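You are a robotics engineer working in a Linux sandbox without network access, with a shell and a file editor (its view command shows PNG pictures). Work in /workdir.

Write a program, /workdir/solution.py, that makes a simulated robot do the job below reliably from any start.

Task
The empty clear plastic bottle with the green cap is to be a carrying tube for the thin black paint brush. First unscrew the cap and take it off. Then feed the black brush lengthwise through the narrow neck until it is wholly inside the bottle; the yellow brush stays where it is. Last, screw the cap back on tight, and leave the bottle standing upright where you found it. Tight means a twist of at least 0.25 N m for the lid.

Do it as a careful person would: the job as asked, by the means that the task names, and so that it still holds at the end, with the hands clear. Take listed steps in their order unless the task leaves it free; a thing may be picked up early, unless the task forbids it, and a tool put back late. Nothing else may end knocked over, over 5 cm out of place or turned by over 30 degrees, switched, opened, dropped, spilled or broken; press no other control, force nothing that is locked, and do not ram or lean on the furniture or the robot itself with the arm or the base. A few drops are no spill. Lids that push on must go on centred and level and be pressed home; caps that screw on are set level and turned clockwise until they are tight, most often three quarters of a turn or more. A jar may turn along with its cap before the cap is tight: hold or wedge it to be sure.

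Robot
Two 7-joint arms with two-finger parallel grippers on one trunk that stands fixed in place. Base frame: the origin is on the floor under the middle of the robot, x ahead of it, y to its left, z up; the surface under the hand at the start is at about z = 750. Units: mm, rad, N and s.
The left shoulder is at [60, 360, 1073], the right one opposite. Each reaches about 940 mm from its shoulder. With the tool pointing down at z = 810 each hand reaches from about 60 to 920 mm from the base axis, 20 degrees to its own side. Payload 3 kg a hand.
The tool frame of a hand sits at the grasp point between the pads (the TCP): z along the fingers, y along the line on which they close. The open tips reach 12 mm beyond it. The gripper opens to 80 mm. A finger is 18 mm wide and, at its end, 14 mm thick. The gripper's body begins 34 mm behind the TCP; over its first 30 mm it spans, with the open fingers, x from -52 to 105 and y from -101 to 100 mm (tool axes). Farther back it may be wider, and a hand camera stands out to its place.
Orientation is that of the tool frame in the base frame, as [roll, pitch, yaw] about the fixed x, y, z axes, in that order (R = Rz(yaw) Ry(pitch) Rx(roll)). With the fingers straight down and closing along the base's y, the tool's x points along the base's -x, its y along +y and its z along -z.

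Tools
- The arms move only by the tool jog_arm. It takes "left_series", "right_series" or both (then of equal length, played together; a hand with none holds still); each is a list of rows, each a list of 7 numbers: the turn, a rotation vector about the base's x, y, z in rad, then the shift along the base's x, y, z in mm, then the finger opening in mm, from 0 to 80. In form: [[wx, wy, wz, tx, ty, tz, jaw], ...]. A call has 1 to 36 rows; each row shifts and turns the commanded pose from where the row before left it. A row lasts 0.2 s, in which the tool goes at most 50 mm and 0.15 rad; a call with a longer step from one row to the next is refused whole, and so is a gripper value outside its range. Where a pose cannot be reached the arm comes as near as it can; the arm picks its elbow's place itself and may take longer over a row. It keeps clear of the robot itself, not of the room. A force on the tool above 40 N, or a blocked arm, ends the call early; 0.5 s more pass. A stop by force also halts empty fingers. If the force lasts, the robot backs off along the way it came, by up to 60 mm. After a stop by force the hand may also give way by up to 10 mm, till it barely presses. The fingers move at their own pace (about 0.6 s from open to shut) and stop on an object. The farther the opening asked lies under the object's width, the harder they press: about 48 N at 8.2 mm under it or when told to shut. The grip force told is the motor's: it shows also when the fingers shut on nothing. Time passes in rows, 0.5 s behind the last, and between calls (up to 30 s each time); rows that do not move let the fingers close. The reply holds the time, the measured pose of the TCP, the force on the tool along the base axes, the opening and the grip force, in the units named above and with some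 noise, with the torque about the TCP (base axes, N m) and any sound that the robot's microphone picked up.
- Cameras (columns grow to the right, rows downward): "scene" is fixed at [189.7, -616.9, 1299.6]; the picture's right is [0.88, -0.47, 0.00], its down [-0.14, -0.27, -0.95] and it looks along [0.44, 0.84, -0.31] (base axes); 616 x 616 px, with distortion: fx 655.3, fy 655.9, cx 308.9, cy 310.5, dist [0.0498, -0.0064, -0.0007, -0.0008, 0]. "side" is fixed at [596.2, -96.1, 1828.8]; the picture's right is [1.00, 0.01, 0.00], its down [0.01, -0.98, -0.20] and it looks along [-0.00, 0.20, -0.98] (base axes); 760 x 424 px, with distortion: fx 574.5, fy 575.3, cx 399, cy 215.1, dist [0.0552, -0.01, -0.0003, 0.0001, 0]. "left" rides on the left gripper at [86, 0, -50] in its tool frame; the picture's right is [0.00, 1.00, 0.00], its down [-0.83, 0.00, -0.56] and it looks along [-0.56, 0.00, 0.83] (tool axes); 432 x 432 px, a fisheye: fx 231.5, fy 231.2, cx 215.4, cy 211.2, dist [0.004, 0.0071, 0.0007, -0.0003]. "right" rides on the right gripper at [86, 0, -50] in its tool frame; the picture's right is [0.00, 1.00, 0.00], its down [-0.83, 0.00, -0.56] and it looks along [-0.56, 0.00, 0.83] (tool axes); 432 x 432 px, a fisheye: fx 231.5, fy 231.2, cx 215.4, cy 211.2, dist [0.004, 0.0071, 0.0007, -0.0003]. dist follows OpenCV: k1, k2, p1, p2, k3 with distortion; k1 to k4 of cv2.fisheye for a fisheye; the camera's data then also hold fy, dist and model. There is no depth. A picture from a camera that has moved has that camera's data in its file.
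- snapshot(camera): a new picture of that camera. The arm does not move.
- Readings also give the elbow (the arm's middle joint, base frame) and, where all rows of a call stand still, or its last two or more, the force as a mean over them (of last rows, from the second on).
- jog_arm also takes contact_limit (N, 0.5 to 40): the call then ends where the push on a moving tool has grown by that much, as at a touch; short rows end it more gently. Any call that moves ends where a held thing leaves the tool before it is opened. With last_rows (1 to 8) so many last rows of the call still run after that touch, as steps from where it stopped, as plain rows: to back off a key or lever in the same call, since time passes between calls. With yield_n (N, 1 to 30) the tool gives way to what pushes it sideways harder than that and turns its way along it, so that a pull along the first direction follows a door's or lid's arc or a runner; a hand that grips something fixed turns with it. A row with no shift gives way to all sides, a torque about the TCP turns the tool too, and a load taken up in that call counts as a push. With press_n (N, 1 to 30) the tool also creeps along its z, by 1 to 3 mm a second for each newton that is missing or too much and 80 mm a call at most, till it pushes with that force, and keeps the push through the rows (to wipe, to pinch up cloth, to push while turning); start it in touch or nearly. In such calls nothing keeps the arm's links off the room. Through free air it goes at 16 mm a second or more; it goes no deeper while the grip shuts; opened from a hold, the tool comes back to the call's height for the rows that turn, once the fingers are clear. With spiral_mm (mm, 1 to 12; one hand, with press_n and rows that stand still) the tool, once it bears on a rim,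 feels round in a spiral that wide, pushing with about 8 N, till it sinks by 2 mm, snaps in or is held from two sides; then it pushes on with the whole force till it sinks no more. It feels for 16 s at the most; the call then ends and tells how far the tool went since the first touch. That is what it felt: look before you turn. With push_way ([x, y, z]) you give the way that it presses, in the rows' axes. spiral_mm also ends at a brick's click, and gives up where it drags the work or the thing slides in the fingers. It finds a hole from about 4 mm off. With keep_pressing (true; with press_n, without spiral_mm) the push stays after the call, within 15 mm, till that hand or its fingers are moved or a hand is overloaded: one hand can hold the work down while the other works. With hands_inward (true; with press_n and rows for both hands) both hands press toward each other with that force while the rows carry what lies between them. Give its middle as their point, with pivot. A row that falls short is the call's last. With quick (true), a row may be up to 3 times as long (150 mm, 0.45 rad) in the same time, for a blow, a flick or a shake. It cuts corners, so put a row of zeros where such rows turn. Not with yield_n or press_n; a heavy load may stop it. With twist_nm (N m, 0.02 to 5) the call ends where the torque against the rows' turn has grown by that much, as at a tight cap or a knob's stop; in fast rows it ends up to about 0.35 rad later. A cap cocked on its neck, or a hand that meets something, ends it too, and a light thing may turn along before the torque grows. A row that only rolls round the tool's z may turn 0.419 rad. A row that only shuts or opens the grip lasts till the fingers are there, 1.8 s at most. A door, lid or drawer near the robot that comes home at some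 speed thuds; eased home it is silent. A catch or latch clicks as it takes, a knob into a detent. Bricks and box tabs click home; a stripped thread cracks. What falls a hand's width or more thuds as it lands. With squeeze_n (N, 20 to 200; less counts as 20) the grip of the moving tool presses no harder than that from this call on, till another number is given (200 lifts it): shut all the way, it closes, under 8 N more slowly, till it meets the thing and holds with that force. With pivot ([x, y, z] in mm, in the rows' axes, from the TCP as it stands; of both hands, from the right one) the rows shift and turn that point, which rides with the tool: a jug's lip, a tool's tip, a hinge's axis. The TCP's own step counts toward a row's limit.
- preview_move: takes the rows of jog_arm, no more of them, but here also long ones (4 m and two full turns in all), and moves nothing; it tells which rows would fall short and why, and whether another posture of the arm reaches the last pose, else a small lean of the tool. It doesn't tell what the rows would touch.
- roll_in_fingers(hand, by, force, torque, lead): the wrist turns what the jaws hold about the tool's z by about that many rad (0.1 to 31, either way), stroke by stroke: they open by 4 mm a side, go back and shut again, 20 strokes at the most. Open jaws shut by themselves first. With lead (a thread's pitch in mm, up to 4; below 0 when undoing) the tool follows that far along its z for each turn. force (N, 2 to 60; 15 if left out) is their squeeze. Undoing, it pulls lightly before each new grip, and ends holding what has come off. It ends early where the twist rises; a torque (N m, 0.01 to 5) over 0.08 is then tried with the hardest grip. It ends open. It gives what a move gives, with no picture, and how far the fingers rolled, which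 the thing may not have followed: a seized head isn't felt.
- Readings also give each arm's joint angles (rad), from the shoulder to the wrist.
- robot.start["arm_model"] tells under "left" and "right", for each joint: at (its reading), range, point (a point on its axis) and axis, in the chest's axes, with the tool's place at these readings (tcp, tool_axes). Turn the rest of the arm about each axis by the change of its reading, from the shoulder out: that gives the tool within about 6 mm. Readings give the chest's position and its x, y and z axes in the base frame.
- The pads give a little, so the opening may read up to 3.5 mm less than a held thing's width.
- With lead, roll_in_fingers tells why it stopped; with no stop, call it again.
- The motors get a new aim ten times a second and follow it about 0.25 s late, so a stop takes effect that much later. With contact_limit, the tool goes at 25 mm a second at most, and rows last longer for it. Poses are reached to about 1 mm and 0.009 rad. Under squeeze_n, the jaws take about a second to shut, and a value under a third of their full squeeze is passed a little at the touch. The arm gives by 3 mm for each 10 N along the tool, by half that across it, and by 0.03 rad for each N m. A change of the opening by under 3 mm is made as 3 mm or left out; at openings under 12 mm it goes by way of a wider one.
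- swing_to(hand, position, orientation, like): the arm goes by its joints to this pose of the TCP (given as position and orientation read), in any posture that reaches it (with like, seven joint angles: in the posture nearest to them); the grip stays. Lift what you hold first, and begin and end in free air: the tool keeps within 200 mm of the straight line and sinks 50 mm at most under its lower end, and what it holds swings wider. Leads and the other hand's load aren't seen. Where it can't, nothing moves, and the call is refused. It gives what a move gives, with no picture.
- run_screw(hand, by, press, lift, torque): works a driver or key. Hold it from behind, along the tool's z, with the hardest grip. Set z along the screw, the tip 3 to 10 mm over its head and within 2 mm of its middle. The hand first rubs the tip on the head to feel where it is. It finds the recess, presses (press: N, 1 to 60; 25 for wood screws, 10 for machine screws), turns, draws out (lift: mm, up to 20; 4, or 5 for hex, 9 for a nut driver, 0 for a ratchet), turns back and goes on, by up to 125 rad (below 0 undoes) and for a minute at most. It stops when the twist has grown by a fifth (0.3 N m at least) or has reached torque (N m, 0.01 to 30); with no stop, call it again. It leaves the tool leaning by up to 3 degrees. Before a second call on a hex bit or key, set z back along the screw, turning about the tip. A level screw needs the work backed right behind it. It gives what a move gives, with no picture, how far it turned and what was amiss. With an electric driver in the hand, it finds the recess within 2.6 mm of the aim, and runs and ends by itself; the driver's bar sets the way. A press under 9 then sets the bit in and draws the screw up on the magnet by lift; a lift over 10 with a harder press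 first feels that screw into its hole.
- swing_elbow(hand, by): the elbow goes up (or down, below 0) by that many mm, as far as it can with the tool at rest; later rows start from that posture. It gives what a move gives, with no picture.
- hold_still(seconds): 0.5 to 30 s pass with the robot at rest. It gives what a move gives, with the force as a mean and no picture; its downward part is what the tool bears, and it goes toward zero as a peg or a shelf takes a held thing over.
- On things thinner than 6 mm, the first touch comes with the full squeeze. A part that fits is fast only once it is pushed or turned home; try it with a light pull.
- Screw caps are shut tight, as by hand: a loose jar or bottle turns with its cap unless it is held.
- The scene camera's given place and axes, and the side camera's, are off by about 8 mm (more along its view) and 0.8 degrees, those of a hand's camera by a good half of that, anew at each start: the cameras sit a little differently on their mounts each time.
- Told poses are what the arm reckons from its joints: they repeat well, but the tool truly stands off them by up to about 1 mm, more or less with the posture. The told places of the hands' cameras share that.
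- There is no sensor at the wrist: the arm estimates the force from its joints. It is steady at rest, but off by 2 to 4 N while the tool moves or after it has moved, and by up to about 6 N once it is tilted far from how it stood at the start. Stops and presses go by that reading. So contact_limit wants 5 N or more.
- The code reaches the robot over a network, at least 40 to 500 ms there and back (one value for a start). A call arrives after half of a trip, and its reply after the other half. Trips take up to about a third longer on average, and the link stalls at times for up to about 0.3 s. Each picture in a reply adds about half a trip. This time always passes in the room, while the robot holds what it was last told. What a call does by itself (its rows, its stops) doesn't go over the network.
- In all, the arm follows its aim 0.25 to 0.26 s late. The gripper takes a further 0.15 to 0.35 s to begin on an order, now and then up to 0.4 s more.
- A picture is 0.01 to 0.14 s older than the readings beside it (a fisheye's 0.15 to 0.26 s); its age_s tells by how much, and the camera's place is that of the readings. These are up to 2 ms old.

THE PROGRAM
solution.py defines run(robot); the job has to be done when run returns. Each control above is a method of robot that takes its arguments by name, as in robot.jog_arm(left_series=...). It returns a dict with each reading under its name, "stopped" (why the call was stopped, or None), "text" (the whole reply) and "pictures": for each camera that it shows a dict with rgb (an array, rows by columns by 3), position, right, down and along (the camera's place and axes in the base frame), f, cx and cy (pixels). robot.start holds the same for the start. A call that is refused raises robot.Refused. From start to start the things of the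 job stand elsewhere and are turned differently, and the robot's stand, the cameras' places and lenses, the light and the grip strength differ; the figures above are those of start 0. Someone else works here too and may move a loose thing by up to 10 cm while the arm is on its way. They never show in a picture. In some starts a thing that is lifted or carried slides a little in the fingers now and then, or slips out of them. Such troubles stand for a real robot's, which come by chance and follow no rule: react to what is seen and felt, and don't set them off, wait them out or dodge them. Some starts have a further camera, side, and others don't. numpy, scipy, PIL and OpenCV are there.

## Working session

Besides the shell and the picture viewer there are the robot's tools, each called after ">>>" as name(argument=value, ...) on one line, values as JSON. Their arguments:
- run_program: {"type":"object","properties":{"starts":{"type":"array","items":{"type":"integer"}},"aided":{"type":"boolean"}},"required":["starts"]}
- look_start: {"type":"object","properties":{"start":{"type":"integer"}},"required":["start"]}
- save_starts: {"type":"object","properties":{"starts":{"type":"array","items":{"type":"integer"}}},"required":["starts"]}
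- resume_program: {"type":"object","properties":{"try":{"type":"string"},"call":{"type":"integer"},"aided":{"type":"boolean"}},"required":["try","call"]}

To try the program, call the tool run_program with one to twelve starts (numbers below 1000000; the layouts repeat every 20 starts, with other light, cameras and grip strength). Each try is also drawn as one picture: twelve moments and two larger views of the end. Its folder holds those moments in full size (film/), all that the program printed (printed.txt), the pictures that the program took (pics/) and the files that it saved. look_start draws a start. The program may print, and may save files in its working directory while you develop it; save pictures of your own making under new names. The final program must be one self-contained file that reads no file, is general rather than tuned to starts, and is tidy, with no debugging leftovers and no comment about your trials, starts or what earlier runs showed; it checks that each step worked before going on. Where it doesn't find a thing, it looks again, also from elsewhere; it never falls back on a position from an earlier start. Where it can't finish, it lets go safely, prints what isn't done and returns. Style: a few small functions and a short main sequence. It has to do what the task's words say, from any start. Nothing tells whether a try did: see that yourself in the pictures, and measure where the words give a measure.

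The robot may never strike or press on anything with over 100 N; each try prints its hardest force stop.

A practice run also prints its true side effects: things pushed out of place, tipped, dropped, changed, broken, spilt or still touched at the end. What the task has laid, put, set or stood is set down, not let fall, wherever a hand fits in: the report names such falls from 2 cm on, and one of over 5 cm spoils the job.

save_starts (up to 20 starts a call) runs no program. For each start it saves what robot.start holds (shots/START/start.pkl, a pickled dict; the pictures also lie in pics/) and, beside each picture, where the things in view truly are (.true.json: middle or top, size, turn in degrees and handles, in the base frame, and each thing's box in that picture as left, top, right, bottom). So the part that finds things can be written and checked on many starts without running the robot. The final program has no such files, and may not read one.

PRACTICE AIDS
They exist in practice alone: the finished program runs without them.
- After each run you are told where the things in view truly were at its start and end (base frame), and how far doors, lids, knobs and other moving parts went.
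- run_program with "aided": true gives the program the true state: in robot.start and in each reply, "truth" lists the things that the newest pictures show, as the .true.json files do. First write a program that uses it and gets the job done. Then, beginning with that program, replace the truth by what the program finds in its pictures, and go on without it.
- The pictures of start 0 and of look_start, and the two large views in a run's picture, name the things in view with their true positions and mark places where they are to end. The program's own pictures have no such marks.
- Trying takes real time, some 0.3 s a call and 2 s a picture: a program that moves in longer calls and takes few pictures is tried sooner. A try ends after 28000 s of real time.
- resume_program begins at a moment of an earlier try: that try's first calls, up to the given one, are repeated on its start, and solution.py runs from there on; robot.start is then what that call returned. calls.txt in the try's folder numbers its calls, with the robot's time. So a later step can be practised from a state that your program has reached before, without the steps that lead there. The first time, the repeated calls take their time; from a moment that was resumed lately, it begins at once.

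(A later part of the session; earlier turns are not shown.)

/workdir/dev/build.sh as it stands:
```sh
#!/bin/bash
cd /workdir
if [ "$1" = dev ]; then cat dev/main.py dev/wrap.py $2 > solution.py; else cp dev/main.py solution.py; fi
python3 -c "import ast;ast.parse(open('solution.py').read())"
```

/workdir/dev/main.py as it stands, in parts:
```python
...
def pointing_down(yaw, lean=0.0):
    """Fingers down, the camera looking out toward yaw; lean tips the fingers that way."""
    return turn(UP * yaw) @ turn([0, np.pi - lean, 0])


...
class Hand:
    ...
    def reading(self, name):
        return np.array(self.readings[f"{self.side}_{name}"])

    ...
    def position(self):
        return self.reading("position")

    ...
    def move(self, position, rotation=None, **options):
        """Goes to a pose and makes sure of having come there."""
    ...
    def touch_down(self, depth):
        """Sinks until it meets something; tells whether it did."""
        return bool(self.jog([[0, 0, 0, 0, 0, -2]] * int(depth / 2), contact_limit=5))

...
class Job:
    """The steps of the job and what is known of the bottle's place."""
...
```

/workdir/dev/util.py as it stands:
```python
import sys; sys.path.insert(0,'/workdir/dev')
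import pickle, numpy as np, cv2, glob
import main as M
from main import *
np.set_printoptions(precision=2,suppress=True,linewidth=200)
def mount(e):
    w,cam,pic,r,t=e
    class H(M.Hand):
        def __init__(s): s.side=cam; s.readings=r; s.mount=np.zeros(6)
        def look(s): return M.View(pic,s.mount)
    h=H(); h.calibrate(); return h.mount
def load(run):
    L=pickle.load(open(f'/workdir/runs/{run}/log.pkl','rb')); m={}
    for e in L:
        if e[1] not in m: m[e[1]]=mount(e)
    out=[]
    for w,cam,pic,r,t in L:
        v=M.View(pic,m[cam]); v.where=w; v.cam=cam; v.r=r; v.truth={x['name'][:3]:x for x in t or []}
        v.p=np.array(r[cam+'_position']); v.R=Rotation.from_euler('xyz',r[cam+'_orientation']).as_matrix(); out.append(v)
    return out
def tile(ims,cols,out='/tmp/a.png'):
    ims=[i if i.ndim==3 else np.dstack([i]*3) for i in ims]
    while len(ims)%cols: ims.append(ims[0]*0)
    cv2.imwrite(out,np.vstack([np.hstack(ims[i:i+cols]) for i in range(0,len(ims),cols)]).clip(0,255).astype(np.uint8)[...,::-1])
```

View /tmp/a.png

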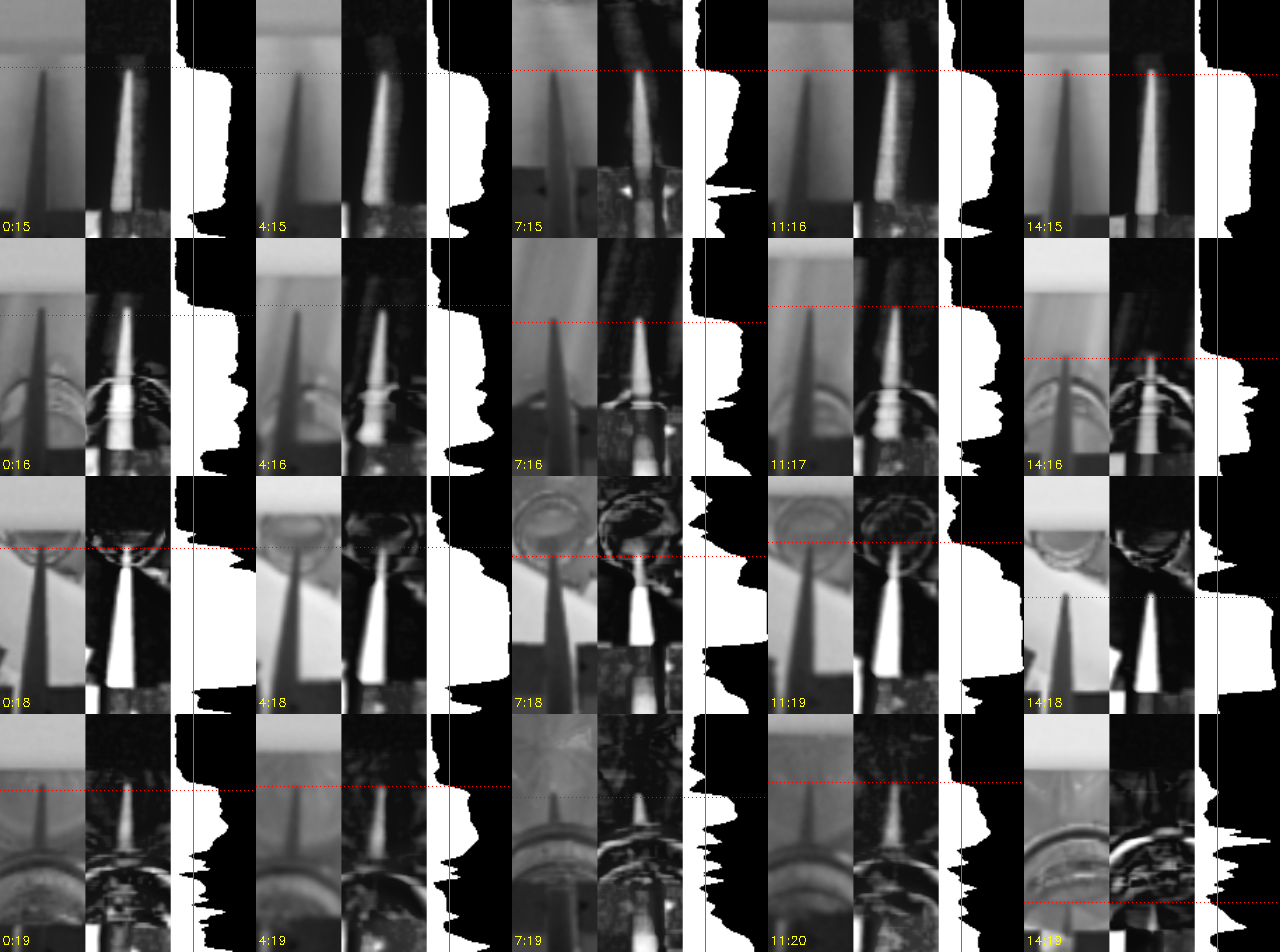

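```bash
cd /workdir; cat > /tmp/r.py <<'E'
import sys; sys.path.insert(0,'/workdir/dev')
from util import *
for v in load('009_start4'):
    if v.cam=='left' and v.R[2,2]<-.9:
        yaw=np.arctan2(-v.R[0,1],v.R[1,1]); b=np.arctan2(v.p[1]-360,v.p[0]-60); print('%.2f>%.2f'%(yaw-b,v.r['left_joint angles'][6]),end=' ')
E
python3 /tmp/r.py; cat > dev/x_lean.py <<'E'

def _run(robot):
    job = Job(robot); l = job.left
    job.right.move(np.array([450, -400, 1200.]), pointing_down(0))
    l.move(np.array([560, 0, 1000.]), pointing_down(0.2)); l.jaw = 31.
    for yaw, lean in [(0.6, -0.5), (1.0, -0.75), (1.3, -0.9), (1.3, -1.05), (1.3, -1.2), (1.3, -1.35), (0.2, 0), (-1.0, 0.3), (-1.0, 0.45), (-1.0, 0.6), (-1.0, 0.75)]:
        l.move(np.array([590, -50, 880.]), pointing_down(yaw, lean)); l.move(np.array([590, -50, 820.]))
        l.touch_down(70); print(yaw, lean, round(l.position[2] - 750, 1), l.reading('joint angles').round(1)); l.move(np.array([590, -50, 880.]))
E
dev/build.sh dev dev/x_lean.py
```

```text
0.54>0.57 0.59>0.71 -1.20>-1.00 -1.20>-0.98 1.77>1.80 -1.44>-1.18 0.59>0.68 -1.20>-1.02 0.42>0.35 -1.16>-1.10 -1.23>-1.07 0.59>0.65 -1.20>-1.06 -1.44>-1.33 -0.44>-0.35 -1.44>-1.23 -1.44>-1.22 -1.21>-1.06 -1.21>-1.05 0.59>0.65 -1.20>-1.05 
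```

>>> run_program(starts=[4], aided=true)

```text
start 4: the program ran to its end; ended at 117 s after 46 calls; force stops 0; side effects: none; picture: runs/011_start4/film.png
truly, at the start (base frame, mm): soda bottle middle [337.0, -244.0, 866.0], turned 9.0 degrees; black paint brush middle [480.0, 150.0, 753.0], turned -180.0 degrees; lid middle [337.0, -244.0, 978.0], turned 9.0 degrees
truly, at the end (base frame, mm): soda bottle middle [337.0, -244.0, 866.0], turned 9.0 degrees; black paint brush middle [480.0, 150.0, 753.0], turned -180.0 degrees; yellow paint brush middle [620.0, 190.0, 753.0], turned -180.0 degrees; lid middle [337.0, -244.0, 978.0], turned 9.0 degrees
0.6 -0.5 14.9 [0.4 0.9 0.2 1.5 0.3 1.  0.9]
1.0 -0.75 14.8 [0.2 0.9 0.3 1.6 0.7 0.9 1. ]
1.3 -0.9 14.7 [0.2 0.9 0.4 1.7 1.  0.7 0.9]
1.3 -1.05 22.9 [0.1 0.9 0.5 1.7 1.1 0.8 0.7]
1.3 -1.2 32.2 [0.  1.  0.5 1.7 1.1 0.9 0.7]
1.3 -1.35 41.0 [-0.   1.   0.5  1.7  1.2  1.   0.6]
0.2 0 12.1 [ 0.6  0.8  0.1  1.7 -0.1  0.6  0.9]
-1.0 0.3 14.2 [ 0.4  0.8  0.3  1.9 -0.3  0.2 -0.2]
-1.0 0.45 15.2 [ 0.3  0.8  0.3  2.  -0.2 -0.  -0.3]
-1.0 0.6 15.1 [ 0.2  0.9  0.4  2.  -0.2 -0.2 -0.4]
-1.0 0.75 29.1 [ 0.1  0.9  0.4  2.  -0.2 -0.4 -0.4]
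```

```bash
cd /workdir && cat dev/main.py
```

```text
"""Puts the black paint brush into the bottle and screws the cap back on.

The right hand takes the bottle from the side, stands it where the left hand reaches it
well, holds it there and puts it back at the end. The left hand handles the cap and the
brush. Units: mm, rad, N; base frame.
"""
from collections import namedtuple

import cv2
import numpy as np
from scipy import ndimage
from scipy.optimize import least_squares
from scipy.spatial.transform import Rotation

UP = np.array([0.0, 0.0, 1.0])
TABLE_Z = 750.0
FINGER_TIP = 12.5                 # beyond the TCP
PAD_CENTRE = (4.9, 2.1, 0.1)      # tool x, y outside the opening, z

# The bottle is described by its foot, the middle of its base; heights count from there.
Band = namedtuple("Band", "middle radius height hollow")
CAPPED = Band(224.6, 14.7, 20.6, False)     # the green cap together with its seal ring
RING = Band(216.5, 14.5, 4.5, True)         # the green seal ring, which stays on the neck
BODY_GRIP, CAP_GRIP, MOUTH = 116.0, 234.0, 233.0
CAP_MIDDLE, CAP_HEIGHT = 228.0, 15.5

HANDLE_LENGTH = 138.0             # the black part of the brush
FERRULE_GRIP = 12.0               # beyond the handle's thick end
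BRUSH_RADIUS = 3.0

WORK_PLACE = np.array([500.0, -190.0, TABLE_Z])
CAP_PLACE = np.array([590.0, -50.0, TABLE_Z])
CAP_YAW = -2.1                    # turns the left hand's slim side to the bottle


class Setback(Exception):
    """A step did not have the result that it should have."""


# ---------------------------------------------------------------- geometry

def unit(vector):
    return vector / np.linalg.norm(vector)


def turn(rotvec):
    return Rotation.from_rotvec(rotvec).as_matrix()


def heading(angle):
    return np.array([np.cos(angle), np.sin(angle), 0.0])


def circle(count):
    angles = np.arange(count) * 2 * np.pi / count
    return np.c_[np.cos(angles), np.sin(angles)]


def at_height(point, z):
    return np.array([point[0], point[1], z])


def pointing_down(yaw, lean=0.0):
    """Fingers down, the camera looking out toward yaw; lean tips the fingers that way."""
    return turn(UP * yaw) @ turn([0, np.pi - lean, 0])


def pointing_level(yaw):
    """Fingers level toward yaw, the camera on top."""
    return np.c_[UP, np.cross(heading(yaw), UP), heading(yaw)]


# ---------------------------------------------------------------- seeing

SPOKES, NORMALS = circle(60), circle(180)


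class View:
    """A picture of a hand camera; mount corrects the camera's told place and axes."""

    def __init__(self, picture, mount):
        self.lens = picture
        self.rgb = picture["rgb"]
        told = Rotation.from_matrix([picture[k] for k in ("right", "down", "along")]).as_matrix()
        self.origin = picture["position"] + mount[:3] @ told
        self.axes = turn(mount[3:]) @ told

    def project(self, points):
        lens = self.lens
        local = (points - self.origin) @ self.axes.T
        radius = np.hypot(local[..., 0], local[..., 1]) + 1e-9
        angle = np.arctan2(radius, local[..., 2])
        scale = angle * np.polyval([*lens["dist"][::-1], 1], angle ** 2) / radius
        return local[..., :2] * scale[..., None] * [lens["f"], lens["fy"]] + [lens["cx"], lens["cy"]]

    def green(self):
        return self.rgb @ np.array([-0.5, 1.0, -0.5])

    def bright(self):
        return self.rgb.max(2).astype(float)


def sample(image, pixels):
    return ndimage.map_coordinates(image, [pixels[..., 1], pixels[..., 0]], order=1)


def level_grid(centre, half):
    """Points 1 mm apart on a level square."""
    steps = np.arange(-half, half + 1.0)
    return centre + np.stack(np.meshgrid(steps, steps, [0.0], indexing="ij"), -1)[:, :, 0]


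def dark_centre(view, pixel, half=55, zoom=3):
    """The middle of the largest dark patch near a pixel."""
    u, v = pixel.round().astype(int) - half
    patch = view.rgb[v:v + 2 * half, u:u + 2 * half].mean(2)
    dark, light = np.percentile(patch, [4, 60])
    mask = cv2.resize(patch, None, fx=zoom, fy=zoom) < dark + 0.3 * (light - dark)
    labels, count = ndimage.label(ndimage.binary_opening(mask, np.ones((13, 13))))
    if not count:
        raise Setback("a finger pad is not to be seen")
    row, column = ndimage.center_of_mass(labels == np.bincount(labels.ravel())[1:].argmax() + 1)
    return np.array([u, v]) + (np.array([column, row]) + 0.5) / zoom - 0.5


def cylinder(centre, radius, height, axes=np.eye(3)):
    """Points on the two rims of a cylinder along the last of the axes."""
    rim = radius * circle(48)
    ends = [np.c_[rim, np.full(len(rim), z)] for z in (height / 2, -height / 2)]
    return centre + np.vstack(ends) @ axes.T


def outline(view, points, hub):
    """How far the points' convex outline lies from the pixel hub, along each spoke."""
    support = ((view.project(points) - hub) @ NORMALS.T).max(0)
    return (support / np.maximum(SPOKES @ NORMALS.T, 1e-3)).min(1)


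def green_edge(view, points, span):
    """Where green ends along each spoke, within span pixels of the points' outline."""
    hub = view.project(points.mean(0))
    reach = outline(view, points, hub)[:, None] + np.arange(-span - 3, span + 3.1, 0.2)
    profile = sample(view.green(), hub + reach[..., None] * SPOKES[:, None])
    fall = -5 * ndimage.gaussian_filter1d(profile, 5, axis=1, order=1)[:, 15:-15]
    return hub, reach[np.arange(len(SPOKES)), fall.argmax(1) + 15], fall.max(1) > 2.5


def fit_green(views, shape, guess, slack):
    """Fits shape(parameters) to the green outline. Gives the parameters and the share that fits."""
    fitted = guess
    for span in (7, 4, 2.5):
        edges = [green_edge(view, shape(fitted), span) for view in views]
        clear = np.concatenate([edge[2] for edge in edges])

        def misfit(parameters):
            gaps = [outline(view, shape(parameters), hub) - reach
                    for view, (hub, reach, _) in zip(views, edges)]
            return np.r_[np.concatenate(gaps) * clear, (parameters - guess) / slack]

        result = least_squares(misfit, fitted, loss="cauchy", f_scale=span / 4, x_scale=slack)
        fitted = result.x
    return fitted, np.mean(clear & (np.abs(result.fun[:len(clear)]) < 1.2))


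def spot_band(views, band, foot, half):
    """The foot, within half of the given one, at which the views best show the band."""
    grid = level_grid(foot + UP * band.middle, half + 30)
    radius = np.linalg.norm(level_grid(np.zeros(3), 30), axis=2)
    inside = (radius < band.radius + 1) & (radius > (band.radius - 4 if band.hollow else -1))
    outside = (radius > band.radius + (4 if band.hollow else 10)) & (radius < 30)
    if band.hollow:
        outside |= radius < band.radius - 7
    kernel = inside / inside.sum() - outside / outside.sum()
    green = sum(sample(np.clip(view.green(), 0, 40), view.project(grid)) for view in views)
    score = cv2.filter2D(green, -1, kernel)[30:-30, 30:-30]
    return grid[30:-30, 30:-30].reshape(-1, 3)[score.argmax()] - UP * band.middle


def see_bottle(views, band, foot, half=130, z_slack=0.02):
    """The bottle's foot as the views show it, or None."""
    def shape(place):
        return cylinder(place + UP * band.middle, band.radius, band.height)

    guess = spot_band(views, band, foot, half)
    found, share = fit_green(views, shape, guess, np.array([10, 10, z_slack]))
    return found if share > 0.6 else None


def see_brush(view, centre, half):
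    """The thin and the thick end of the black handle on the table near centre, or None."""
    grid = level_grid(centre, half)
    light = sample(view.bright(), view.project(grid))
    labels, _ = ndimage.label(light < 0.62 * ndimage.grey_closing(light, size=15) - 8, np.ones((3, 3)))
    for label in np.flatnonzero(np.bincount(labels.ravel()) > 250)[1:]:
        points = grid[labels == label]
        middle = points.mean(0)
        way, across = np.linalg.svd(points - middle, full_matrices=False)[2][:2]
        along = (points - middle) @ way
        if abs(np.ptp(along) - HANDLE_LENGTH) < 14 and np.std((points - middle) @ across) < 3:
            thin, thick = sorted([along.min(), along.max()], key=abs, reverse=True)
            return middle + thin * way, middle + thick * way
    return None


# ---------------------------------------------------------------- the hands

class Hand:
    """An arm with its gripper and camera. Both hands share the newest readings."""

    def __init__(self, robot, side, readings):
        self.robot, self.side, self.readings = robot, side, readings
        self.shoulder = np.add(readings["chest position"], readings["arm_model"][side]["point"][0])
        self.jaw = 80.0
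        self.mount = np.zeros(6)

    def reading(self, name):
        return np.array(self.readings[f"{self.side}_{name}"])

    @property
    def position(self):
        return self.reading("position")

    @property
    def rotation(self):
        return Rotation.from_euler("xyz", self.reading("orientation")).as_matrix()

    def level_at(self, point):
        """A level pose for that point, turned inward so far that the wrist has room."""
        way = (point - self.shoulder)[:2]
        inward = np.interp(np.linalg.norm(way), [300, 900], [1.85, 0.45])
        return pointing_level(np.arctan2(way[1], way[0]) - np.sign(self.shoulder[1]) * inward)

    def call(self, control, **arguments):
        """Runs a control and gives the reason why it stopped, or None."""
        reply = getattr(self.robot, control)(**arguments)
        self.readings.update(reply)
        return reply["stopped"]

    def jog(self, steps, **options):
        rows = [[*map(float, step), float(self.jaw)] for step in steps]
        for first in range(0, len(rows), 36):
            stopped = self.call("jog_arm", **{f"{self.side}_series": rows[first:first + 36]}, **options)
            if stopped:
                return stopped
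        return None

    def glide(self, position, rotation=None, pace=40.0, **options):
        """Goes straight toward a pose, easing in and out; pace is the longest row."""
        rotation = self.rotation if rotation is None else rotation
        way = np.r_[Rotation.from_matrix(rotation @ self.rotation.T).as_rotvec(), position - self.position]
        count = 1 + int(np.pi / 2 * max(np.linalg.norm(way[:3]) / 0.145, np.linalg.norm(way[3:]) / pace))
        shares = -np.diff(np.cos(np.linspace(0, np.pi, count + 1))) / 2
        return self.jog(np.outer(shares, way), **options)

    def move(self, position, rotation=None, **options):
        """Goes to a pose and makes sure of having come there."""
        for _ in range(2):
            stopped = self.glide(position, rotation, **options)
            if stopped:
                raise Setback(f"the {self.side} hand was stopped: {stopped}")
            if np.linalg.norm(position - self.position) < 3:
                return
        raise Setback(f"the {self.side} hand does not reach {position.round()}")

    def touch_down(self, depth):
        """Sinks until it meets something; tells whether it did."""
        return bool(self.jog([[0, 0, 0, 0, 0, -2]] * int(depth / 2), contact_limit=5))

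    def open(self, width):
        self.jaw = width
        self.jog([np.zeros(6)])

    def grip(self, force, least, most):
        """Shuts the fingers and makes sure that a thing of the expected width is in them."""
        self.jaw = 0.0
        self.jog([np.zeros(6)], squeeze_n=force)
        if not least < self.reading("gripper_width") < most:
            raise Setback(f"the {self.side} hand shut to {self.reading('gripper_width')} mm")

    def look(self):
        self.call("hold_still", seconds=0.5)
        return View(self.robot.snapshot(camera=self.side)["pictures"][self.side], self.mount)

    def calibrate(self):
        """Finds how the camera sits on its mount from where it sees the open finger pads."""
        view = self.look()
        x, y, z = PAD_CENTRE
        y += self.reading("gripper_width") / 2
        pads = self.position + np.array([[x, -y, z], [x, y, z]]) @ self.rotation.T
        seen = np.array([dark_centre(view, pixel) for pixel in view.project(pads)])

        def misfit(mount):
            gaps = View(view.lens, mount).project(pads) - seen
            return np.r_[gaps.ravel() / 0.2, mount[:3] / 6, mount[3:] / 0.005]

        result = least_squares(misfit, self.mount)
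        if result.cost > 20:
            raise Setback(f"the {self.side} camera does not show its finger pads clearly")
        self.mount = result.x


# ---------------------------------------------------------------- the steps

class Job:
    """The steps of the job and what is known of the bottle's place."""

    def __init__(self, robot):
        readings = dict(robot.start)
        self.left, self.right = (Hand(robot, side, readings) for side in ("left", "right"))
        self.foot = self.home = None

    def find_bottle(self):
        for x, y in [(450, -200), (650, -200), (550, 50), (400, -420), (650, -420)]:
            self.right.glide(np.array([x, y, TABLE_Z + 480]), pointing_down(0))
            self.foot = see_bottle([self.right.look()], CAPPED, np.array([x + 80, y, TABLE_Z]), 280)
            if self.foot is not None:
                return
        raise Setback("the bottle is not to be seen")

    def face_bottle(self, back, up):
        rotation = self.right.level_at(self.foot)
        self.right.move(self.foot + UP * up - back * rotation[:, 2], rotation)
        foot = see_bottle([self.right.look()], CAPPED, self.foot)
        if foot is None or np.linalg.norm(foot - self.foot) > 25:
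            raise Setback("the bottle is not where it was seen")
        self.foot = foot

    def hold_bottle(self):
        right = self.right
        self.face_bottle(75, 225)
        right.move(self.foot + UP * BODY_GRIP - 3 * right.rotation[:, 2], pace=18)
        right.grip(25, 50, 68)

    def stand_bottle(self, foot):
        right, rotation = self.right, self.right.level_at(foot)
        right.move(right.position + UP * 12, pace=6)
        right.move(foot + UP * (BODY_GRIP + 12) - 3 * rotation[:, 2], rotation, pace=20)
        if not right.touch_down(20):
            raise Setback("the bottle did not meet the table")
        self.foot = foot
        right.open(80)
        right.move(right.position - 60 * rotation[:, 2] + UP * 20, pace=15)

    def fetch_bottle(self):
        self.find_bottle()
        self.face_bottle(130, 360)
        self.hold_bottle()
        self.home = self.foot
        self.stand_bottle(WORK_PLACE)
        self.hold_bottle()

    def measure_bottle(self, band):
        left, views = self.left, []
        left.jaw = 80.0
        for yaw in (CAP_YAW + 1.8, CAP_YAW):
            left.move(self.foot + UP * (CAP_GRIP + 45), pointing_down(yaw))
            views.append(left.look())
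        foot = see_bottle(views, band, self.foot, 25, z_slack=5)
        if foot is not None:
            self.foot = foot

    def take_cap_off(self):
        left = self.left
        left.move(self.foot + UP * 400, pointing_down(CAP_YAW + 1.8))
        self.measure_bottle(CAPPED)
        left.jaw = 50.0
        left.move(self.foot + UP * (CAP_GRIP + 20))
        left.move(self.foot + UP * CAP_GRIP, pace=8)
        left.grip(40, 27, 34)
        left.look()
        for _ in range(3):
            stopped = left.call("roll_in_fingers", hand="left", by=-15, force=30, lead=-3)
            if "come off" in (stopped or ""):
                break
        else:
            raise Setback(f"the cap does not come off: {stopped}")
        left.move(left.position + UP * 25, pace=8)
        left.look()
        left.move(left.position, pointing_down(CAP_YAW + 1.2))
        left.move(at_height(CAP_PLACE, left.position[2]), pointing_down(CAP_YAW))
        left.move(CAP_PLACE + UP * 28)
        left.touch_down(20)
        left.look()
        left.open(50)
        left.move(CAP_PLACE + UP * 290)
        self.measure_bottle(RING)

    def pick_brush(self):
        left = self.left
        left.jaw = 80.0
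        for x, y in [(480, 170), (650, 170), (480, -50)]:
            left.glide(np.array([x, y, TABLE_Z + 320]), pointing_down(0))
            ends = see_brush(left.look(), np.array([x + 20, y, TABLE_Z + BRUSH_RADIUS]), 300)
            if ends:
                break
        else:
            raise Setback("the black brush is not to be seen")
        thin, thick = ends
        way = unit(thin - thick)
        left.move(at_height(thick + way * 20, TABLE_Z + 115), pointing_down(np.arctan2(way[1], way[0])))
        ends = see_brush(left.look(), (thin + thick) / 2, 200)
        if not ends:
            raise Setback("the black brush is not where it was seen")
        thin, thick = ends
        way = unit(thin - thick)
        rotation = pointing_down(np.arctan2(way[1], way[0]))
        left.jaw = 26.0
        left.move(at_height(thick - way * FERRULE_GRIP, TABLE_Z + FINGER_TIP + 10), rotation, pace=25)
        if not left.touch_down(18):
            raise Setback("the table was not felt")
        left.jog([[0, 0, 0, 0, 0, 0.7]])
        left.grip(30, 2, 9)
        self.tip = (thin - left.position) @ left.rotation
        left.look()
        left.move(left.position + UP * 40, pace=15)

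    def feed_brush(self):
        left = self.left
        rotation = left.level_at(self.foot)
        left.move(np.array([500, 180, TABLE_Z + 230]), pointing_down(0.2))
        left.move(left.position, rotation)
        left.move(self.foot + UP * (MOUTH + 20) - rotation @ self.tip - 125 * rotation[:, 2], rotation)
        left.look()
        self.right.look()
        left.move(self.foot + UP * (MOUTH + 15) - rotation @ self.tip, rotation)
        left.look()
        left.move(at_height(left.position, self.foot[2] + MOUTH + 15), rotation, pace=12)
        left.look()
        left.open(16)
        left.look()
        left.move(left.position + UP * 40 - 100 * rotation[:, 2])
        left.look()
        self.right.look()

    def put_cap_on(self):
        left = self.left
        left.move(left.position + UP * 80, pointing_down(CAP_YAW + 1.8))
        self.measure_bottle(RING)
        left.move(CAP_PLACE + UP * 280, pointing_down(CAP_YAW))
        left.look()
        for yaw in (CAP_YAW + 1.0, CAP_YAW):
            left.move(CAP_PLACE + UP * 70, pointing_down(yaw))
            left.look()
        left.jaw = 50.0
        left.move(CAP_PLACE + UP * 14.5, pace=15)
        left.grip(40, 27, 34)
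        left.look()
        left.move(CAP_PLACE + UP * 265)
        left.move(self.foot + UP * (CAP_GRIP + 30), pointing_down(CAP_YAW))
        left.look()
        for _ in range(4):
            left.move(self.foot + UP * (CAP_GRIP + 26))
            left.jog([[0, 0, 0, 0, 0, -2]] * 5, contact_limit=5)
        left.touch_down(24)
        left.look()
        if left.position[2] > self.foot[2] + CAP_GRIP + 7:
            left.jog([np.zeros(6)] * 3, press_n=8, spiral_mm=5)
        if left.position[2] > self.foot[2] + CAP_GRIP + 7:
            raise Setback("the cap does not go onto the neck")
        stopped = left.call("roll_in_fingers", hand="left", by=15, force=30, lead=3, torque=0.45)
        if "torque asked" not in (stopped or ""):
            raise Setback(f"the cap did not get tight: {stopped}")
        left.jaw = 60.0
        left.move(left.position + UP * 45, pace=15)
        self.measure_bottle(CAPPED)
        left.move(np.array([450, 250, TABLE_Z + 450]), pointing_down(-0.5))


def run(robot):
    job = Job(robot)
    try:
        job.left.calibrate()
        job.right.calibrate()
        job.left.move(np.array([450, 300, 1200.0]), pointing_down(0))
        job.fetch_bottle()
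        job.take_cap_off()
        job.pick_brush()
        job.feed_brush()
        job.put_cap_on()
        job.stand_bottle(job.home)
        job.face_bottle(130, 300)
    except (Setback, robot.Refused) as reason:
        print(f"Not done: {reason}")
```

```bash
cd /workdir && cat dev/wrap.py dev/build.sh dev/lg.sh dev/util.py dev/mont.py && ls dev runs
```

```text
# ======== development wrapper ========
import pickle as _pk, sys as _sys, traceback as _tb
_LOG = []; _PICS = []; _EXTRA = True
def _log(*a): _LOG.append(' '.join(str(x) for x in a))
def _where():
    f = _sys._getframe(2); names = []
    while f:
        if isinstance(f.f_locals.get('self'), Job): names.append(f.f_code.co_name)
        f = f.f_back
    return '/'.join(reversed(names))
def _rel(r, h, t):
    R = Rotation.from_euler('xyz', r[h + '_orientation']).as_matrix()
    return ((np.array(t['centre']) - r[h + '_position']) @ R).round(1).tolist()
class _Spy:
    def __init__(s, robot):
        s.r = robot; s.start = robot.start; s.Refused = robot.Refused; s.last = robot.start; s.n = 0
    def truth(s, r):
        if 'truth' in r:
            out = []
            for t in r['truth']:
                n = t['name']
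                if n[0] == 'y': continue
                e = ''
                if n == 'lid' and 25 < s.last['left_gripper_width'] < 34: e = 'in%s' % _rel(s.last, 'left', t)
                if n[0] == 'b' and s.last['left_gripper_width'] < 10: e = 'inL%s' % _rel(s.last, 'left', t)
                out.append('%s%s y%d t%d %s' % (n[:4], [int(x) for x in t['centre']], t['yaw'], t['tilt'], e))
            _log('      truth', ' | '.join(out))
    def __getattr__(s, name):
        def f(**k):
            w = _where()
            try: r = getattr(s.r, name)(**k)
            except s.Refused as e:
                _log('REFUSED', w, name, e); raise
            s.n += 1
            if name == 'snapshot':
                _PICS.append((w, k['camera'], r['pictures'][k['camera']], {a: b for a, b in s.last.items() if a != 'pictures'}, r.get('truth')))
                _log('%3d' % s.n, w, 'snap', k['camera'], '#%d' % (len(_PICS) - 1)); s.truth(r)
                return r
            if name == 'preview_move':
                _log('%3d' % s.n, w, name, r['text']); return r
            s.last = r
            if name == 'hold_still': return r
            h = k.get('hand') or ('left' if 'left_series' in k else 'right')
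            ex = [l for l in r['text'].split('\n') if not l.startswith(('left', 'right', 'chest', 'time', 'stopped'))]
            o = {a: b for a, b in k.items() if 'series' not in a and a != 'hand'}
            _log('%3d' % s.n, 't%.0f' % r['time'], w, name[:4], h[0].upper(), r[h + '_position'], 'w', r[h + '_gripper_width'], 'F', r[h + '_force'], 'Tz', r[h + '_wrist_torque'][2],
                 'q', np.round(r[h + '_joint angles'], 1).tolist(), o or '', ex or '', 'STOP ' + r['stopped'] if r['stopped'] else '')
            return r
        return f
def _watch(name):
    g = globals()[name]
    def f(*a, **k):
        r = g(*a, **k); _log('      ', name, None if r is None else ([np.round(x, 2).tolist() for x in r] if isinstance(r, tuple) else np.round(r, 2).tolist())); return r
    globals()[name] = f
for _n in list(globals()):
    if _n == 'fit_green' or _n.startswith('see_'): _watch(_n)
_init = Setback.__init__
def _sb(self, *a):
    _log('SETBACK', *a); _init(self, *a)
Setback.__init__ = _sb
_run = run
def run(robot):
    try: _run(_Spy(robot))
    except Exception: _log(_tb.format_exc()); print(_tb.format_exc()[-600:])
    open('log.txt', 'w').write('\n'.join(_LOG) + '\n'); _pk.dump(_PICS, open('log.pkl', 'wb'))
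    n = [l[:90] for l in _LOG if l.startswith(('SETBACK', 'REFUSED'))]
    if n: print(n[:4])
#!/bin/bash
cd /workdir
if [ "$1" = dev ]; then cat dev/main.py dev/wrap.py $2 > solution.py; else cp dev/main.py solution.py; fi
python3 -c "import ast;ast.parse(open('solution.py').read())"
#!/bin/bash
# lg.sh run pattern : compact log lines
sed -e 's/ q \[[^]]*\]//' -e 's/ Tz [-0-9.]*//' -e 's/; the commanded pose is now the measured one//' /workdir/runs/$1/log.txt | awk -v p="$2" '/^ *[0-9]+ /{on=($0~p)} on||/SETBACK|REFUSED/' | cut -c1-${3:-200}
import sys; sys.path.insert(0,'/workdir/dev')
import pickle, numpy as np, cv2, glob
import main as M
from main import *
np.set_printoptions(precision=2,suppress=True,linewidth=200)
def mount(e):
    w,cam,pic,r,t=e
    class H(M.Hand):
        def __init__(s): s.side=cam; s.readings=r; s.mount=np.zeros(6)
        def look(s): return M.View(pic,s.mount)
    h=H(); h.calibrate(); return h.mount
def load(run):
    L=pickle.load(open(f'/workdir/runs/{run}/log.pkl','rb')); m={}
    for e in L:
        if e[1] not in m: m[e[1]]=mount(e)
    out=[]
    for w,cam,pic,r,t in L:
        v=M.View(pic,m[cam]); v.where=w; v.cam=cam; v.r=r; v.truth={x['name'][:3]:x for x in t or []}
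        v.p=np.array(r[cam+'_position']); v.R=Rotation.from_euler('xyz',r[cam+'_orientation']).as_matrix(); out.append(v)
    return out
def tile(ims,cols,out='/tmp/a.png'):
    ims=[i if i.ndim==3 else np.dstack([i]*3) for i in ims]
    while len(ims)%cols: ims.append(ims[0]*0)
    cv2.imwrite(out,np.vstack([np.hstack(ims[i:i+cols]) for i in range(0,len(ims),cols)]).clip(0,255).astype(np.uint8)[...,::-1])
"""mont.py out cols zoom x0,y0,x1,y1 run:idx ..."""
import sys,pickle,numpy as np,cv2
out,cols,z,box=sys.argv[1],int(sys.argv[2]),float(sys.argv[3]),[int(a) for a in sys.argv[4].split(',')]
ims=[]
for a in sys.argv[5:]:
    r,i=a.split(':'); L=pickle.load(open(f'/workdir/runs/{r}/log.pkl','rb'))
    for k in i.split(','):
        im=L[int(k)][2]['rgb'][box[1]:box[3],box[0]:box[2]]
        im=np.ascontiguousarray(cv2.resize(im,None,fx=z,fy=z,interpolation=cv2.INTER_CUBIC)); cv2.putText(im,r[2:]+':'+k,(3,12),0,.4,(255,255,0)); ims.append(im)
while len(ims)%cols: ims.append(ims[0]*0)
cv2.imwrite(out,np.vstack([np.hstack(ims[i:i+cols]) for i in range(0,len(ims),cols)])[...,::-1])
dev:
aik.py
base0.py
build.sh
cam.py
kin.py
lg.sh
main.py
main_planA.py
mont.py
t_ba.py
t_ba2.py
t_ring.py
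util.py
vis.py
wrap.py
x_lean.py
x_prof.py

runs:
002_start7
003_start7
004_start7
005_start7
006_start1
006_start11
006_start12
006_start14
006_start17
006_start2
006_start6
006_start8
007_start4
007_start7
008_start1
008_start12
008_start15
008_start16
008_start2
008_start3
008_start7
008_start9
009_start0
009_start11
009_start14
009_start19
009_start4
009_start7
010_start11
010_start14
010_start7
011_start4
```

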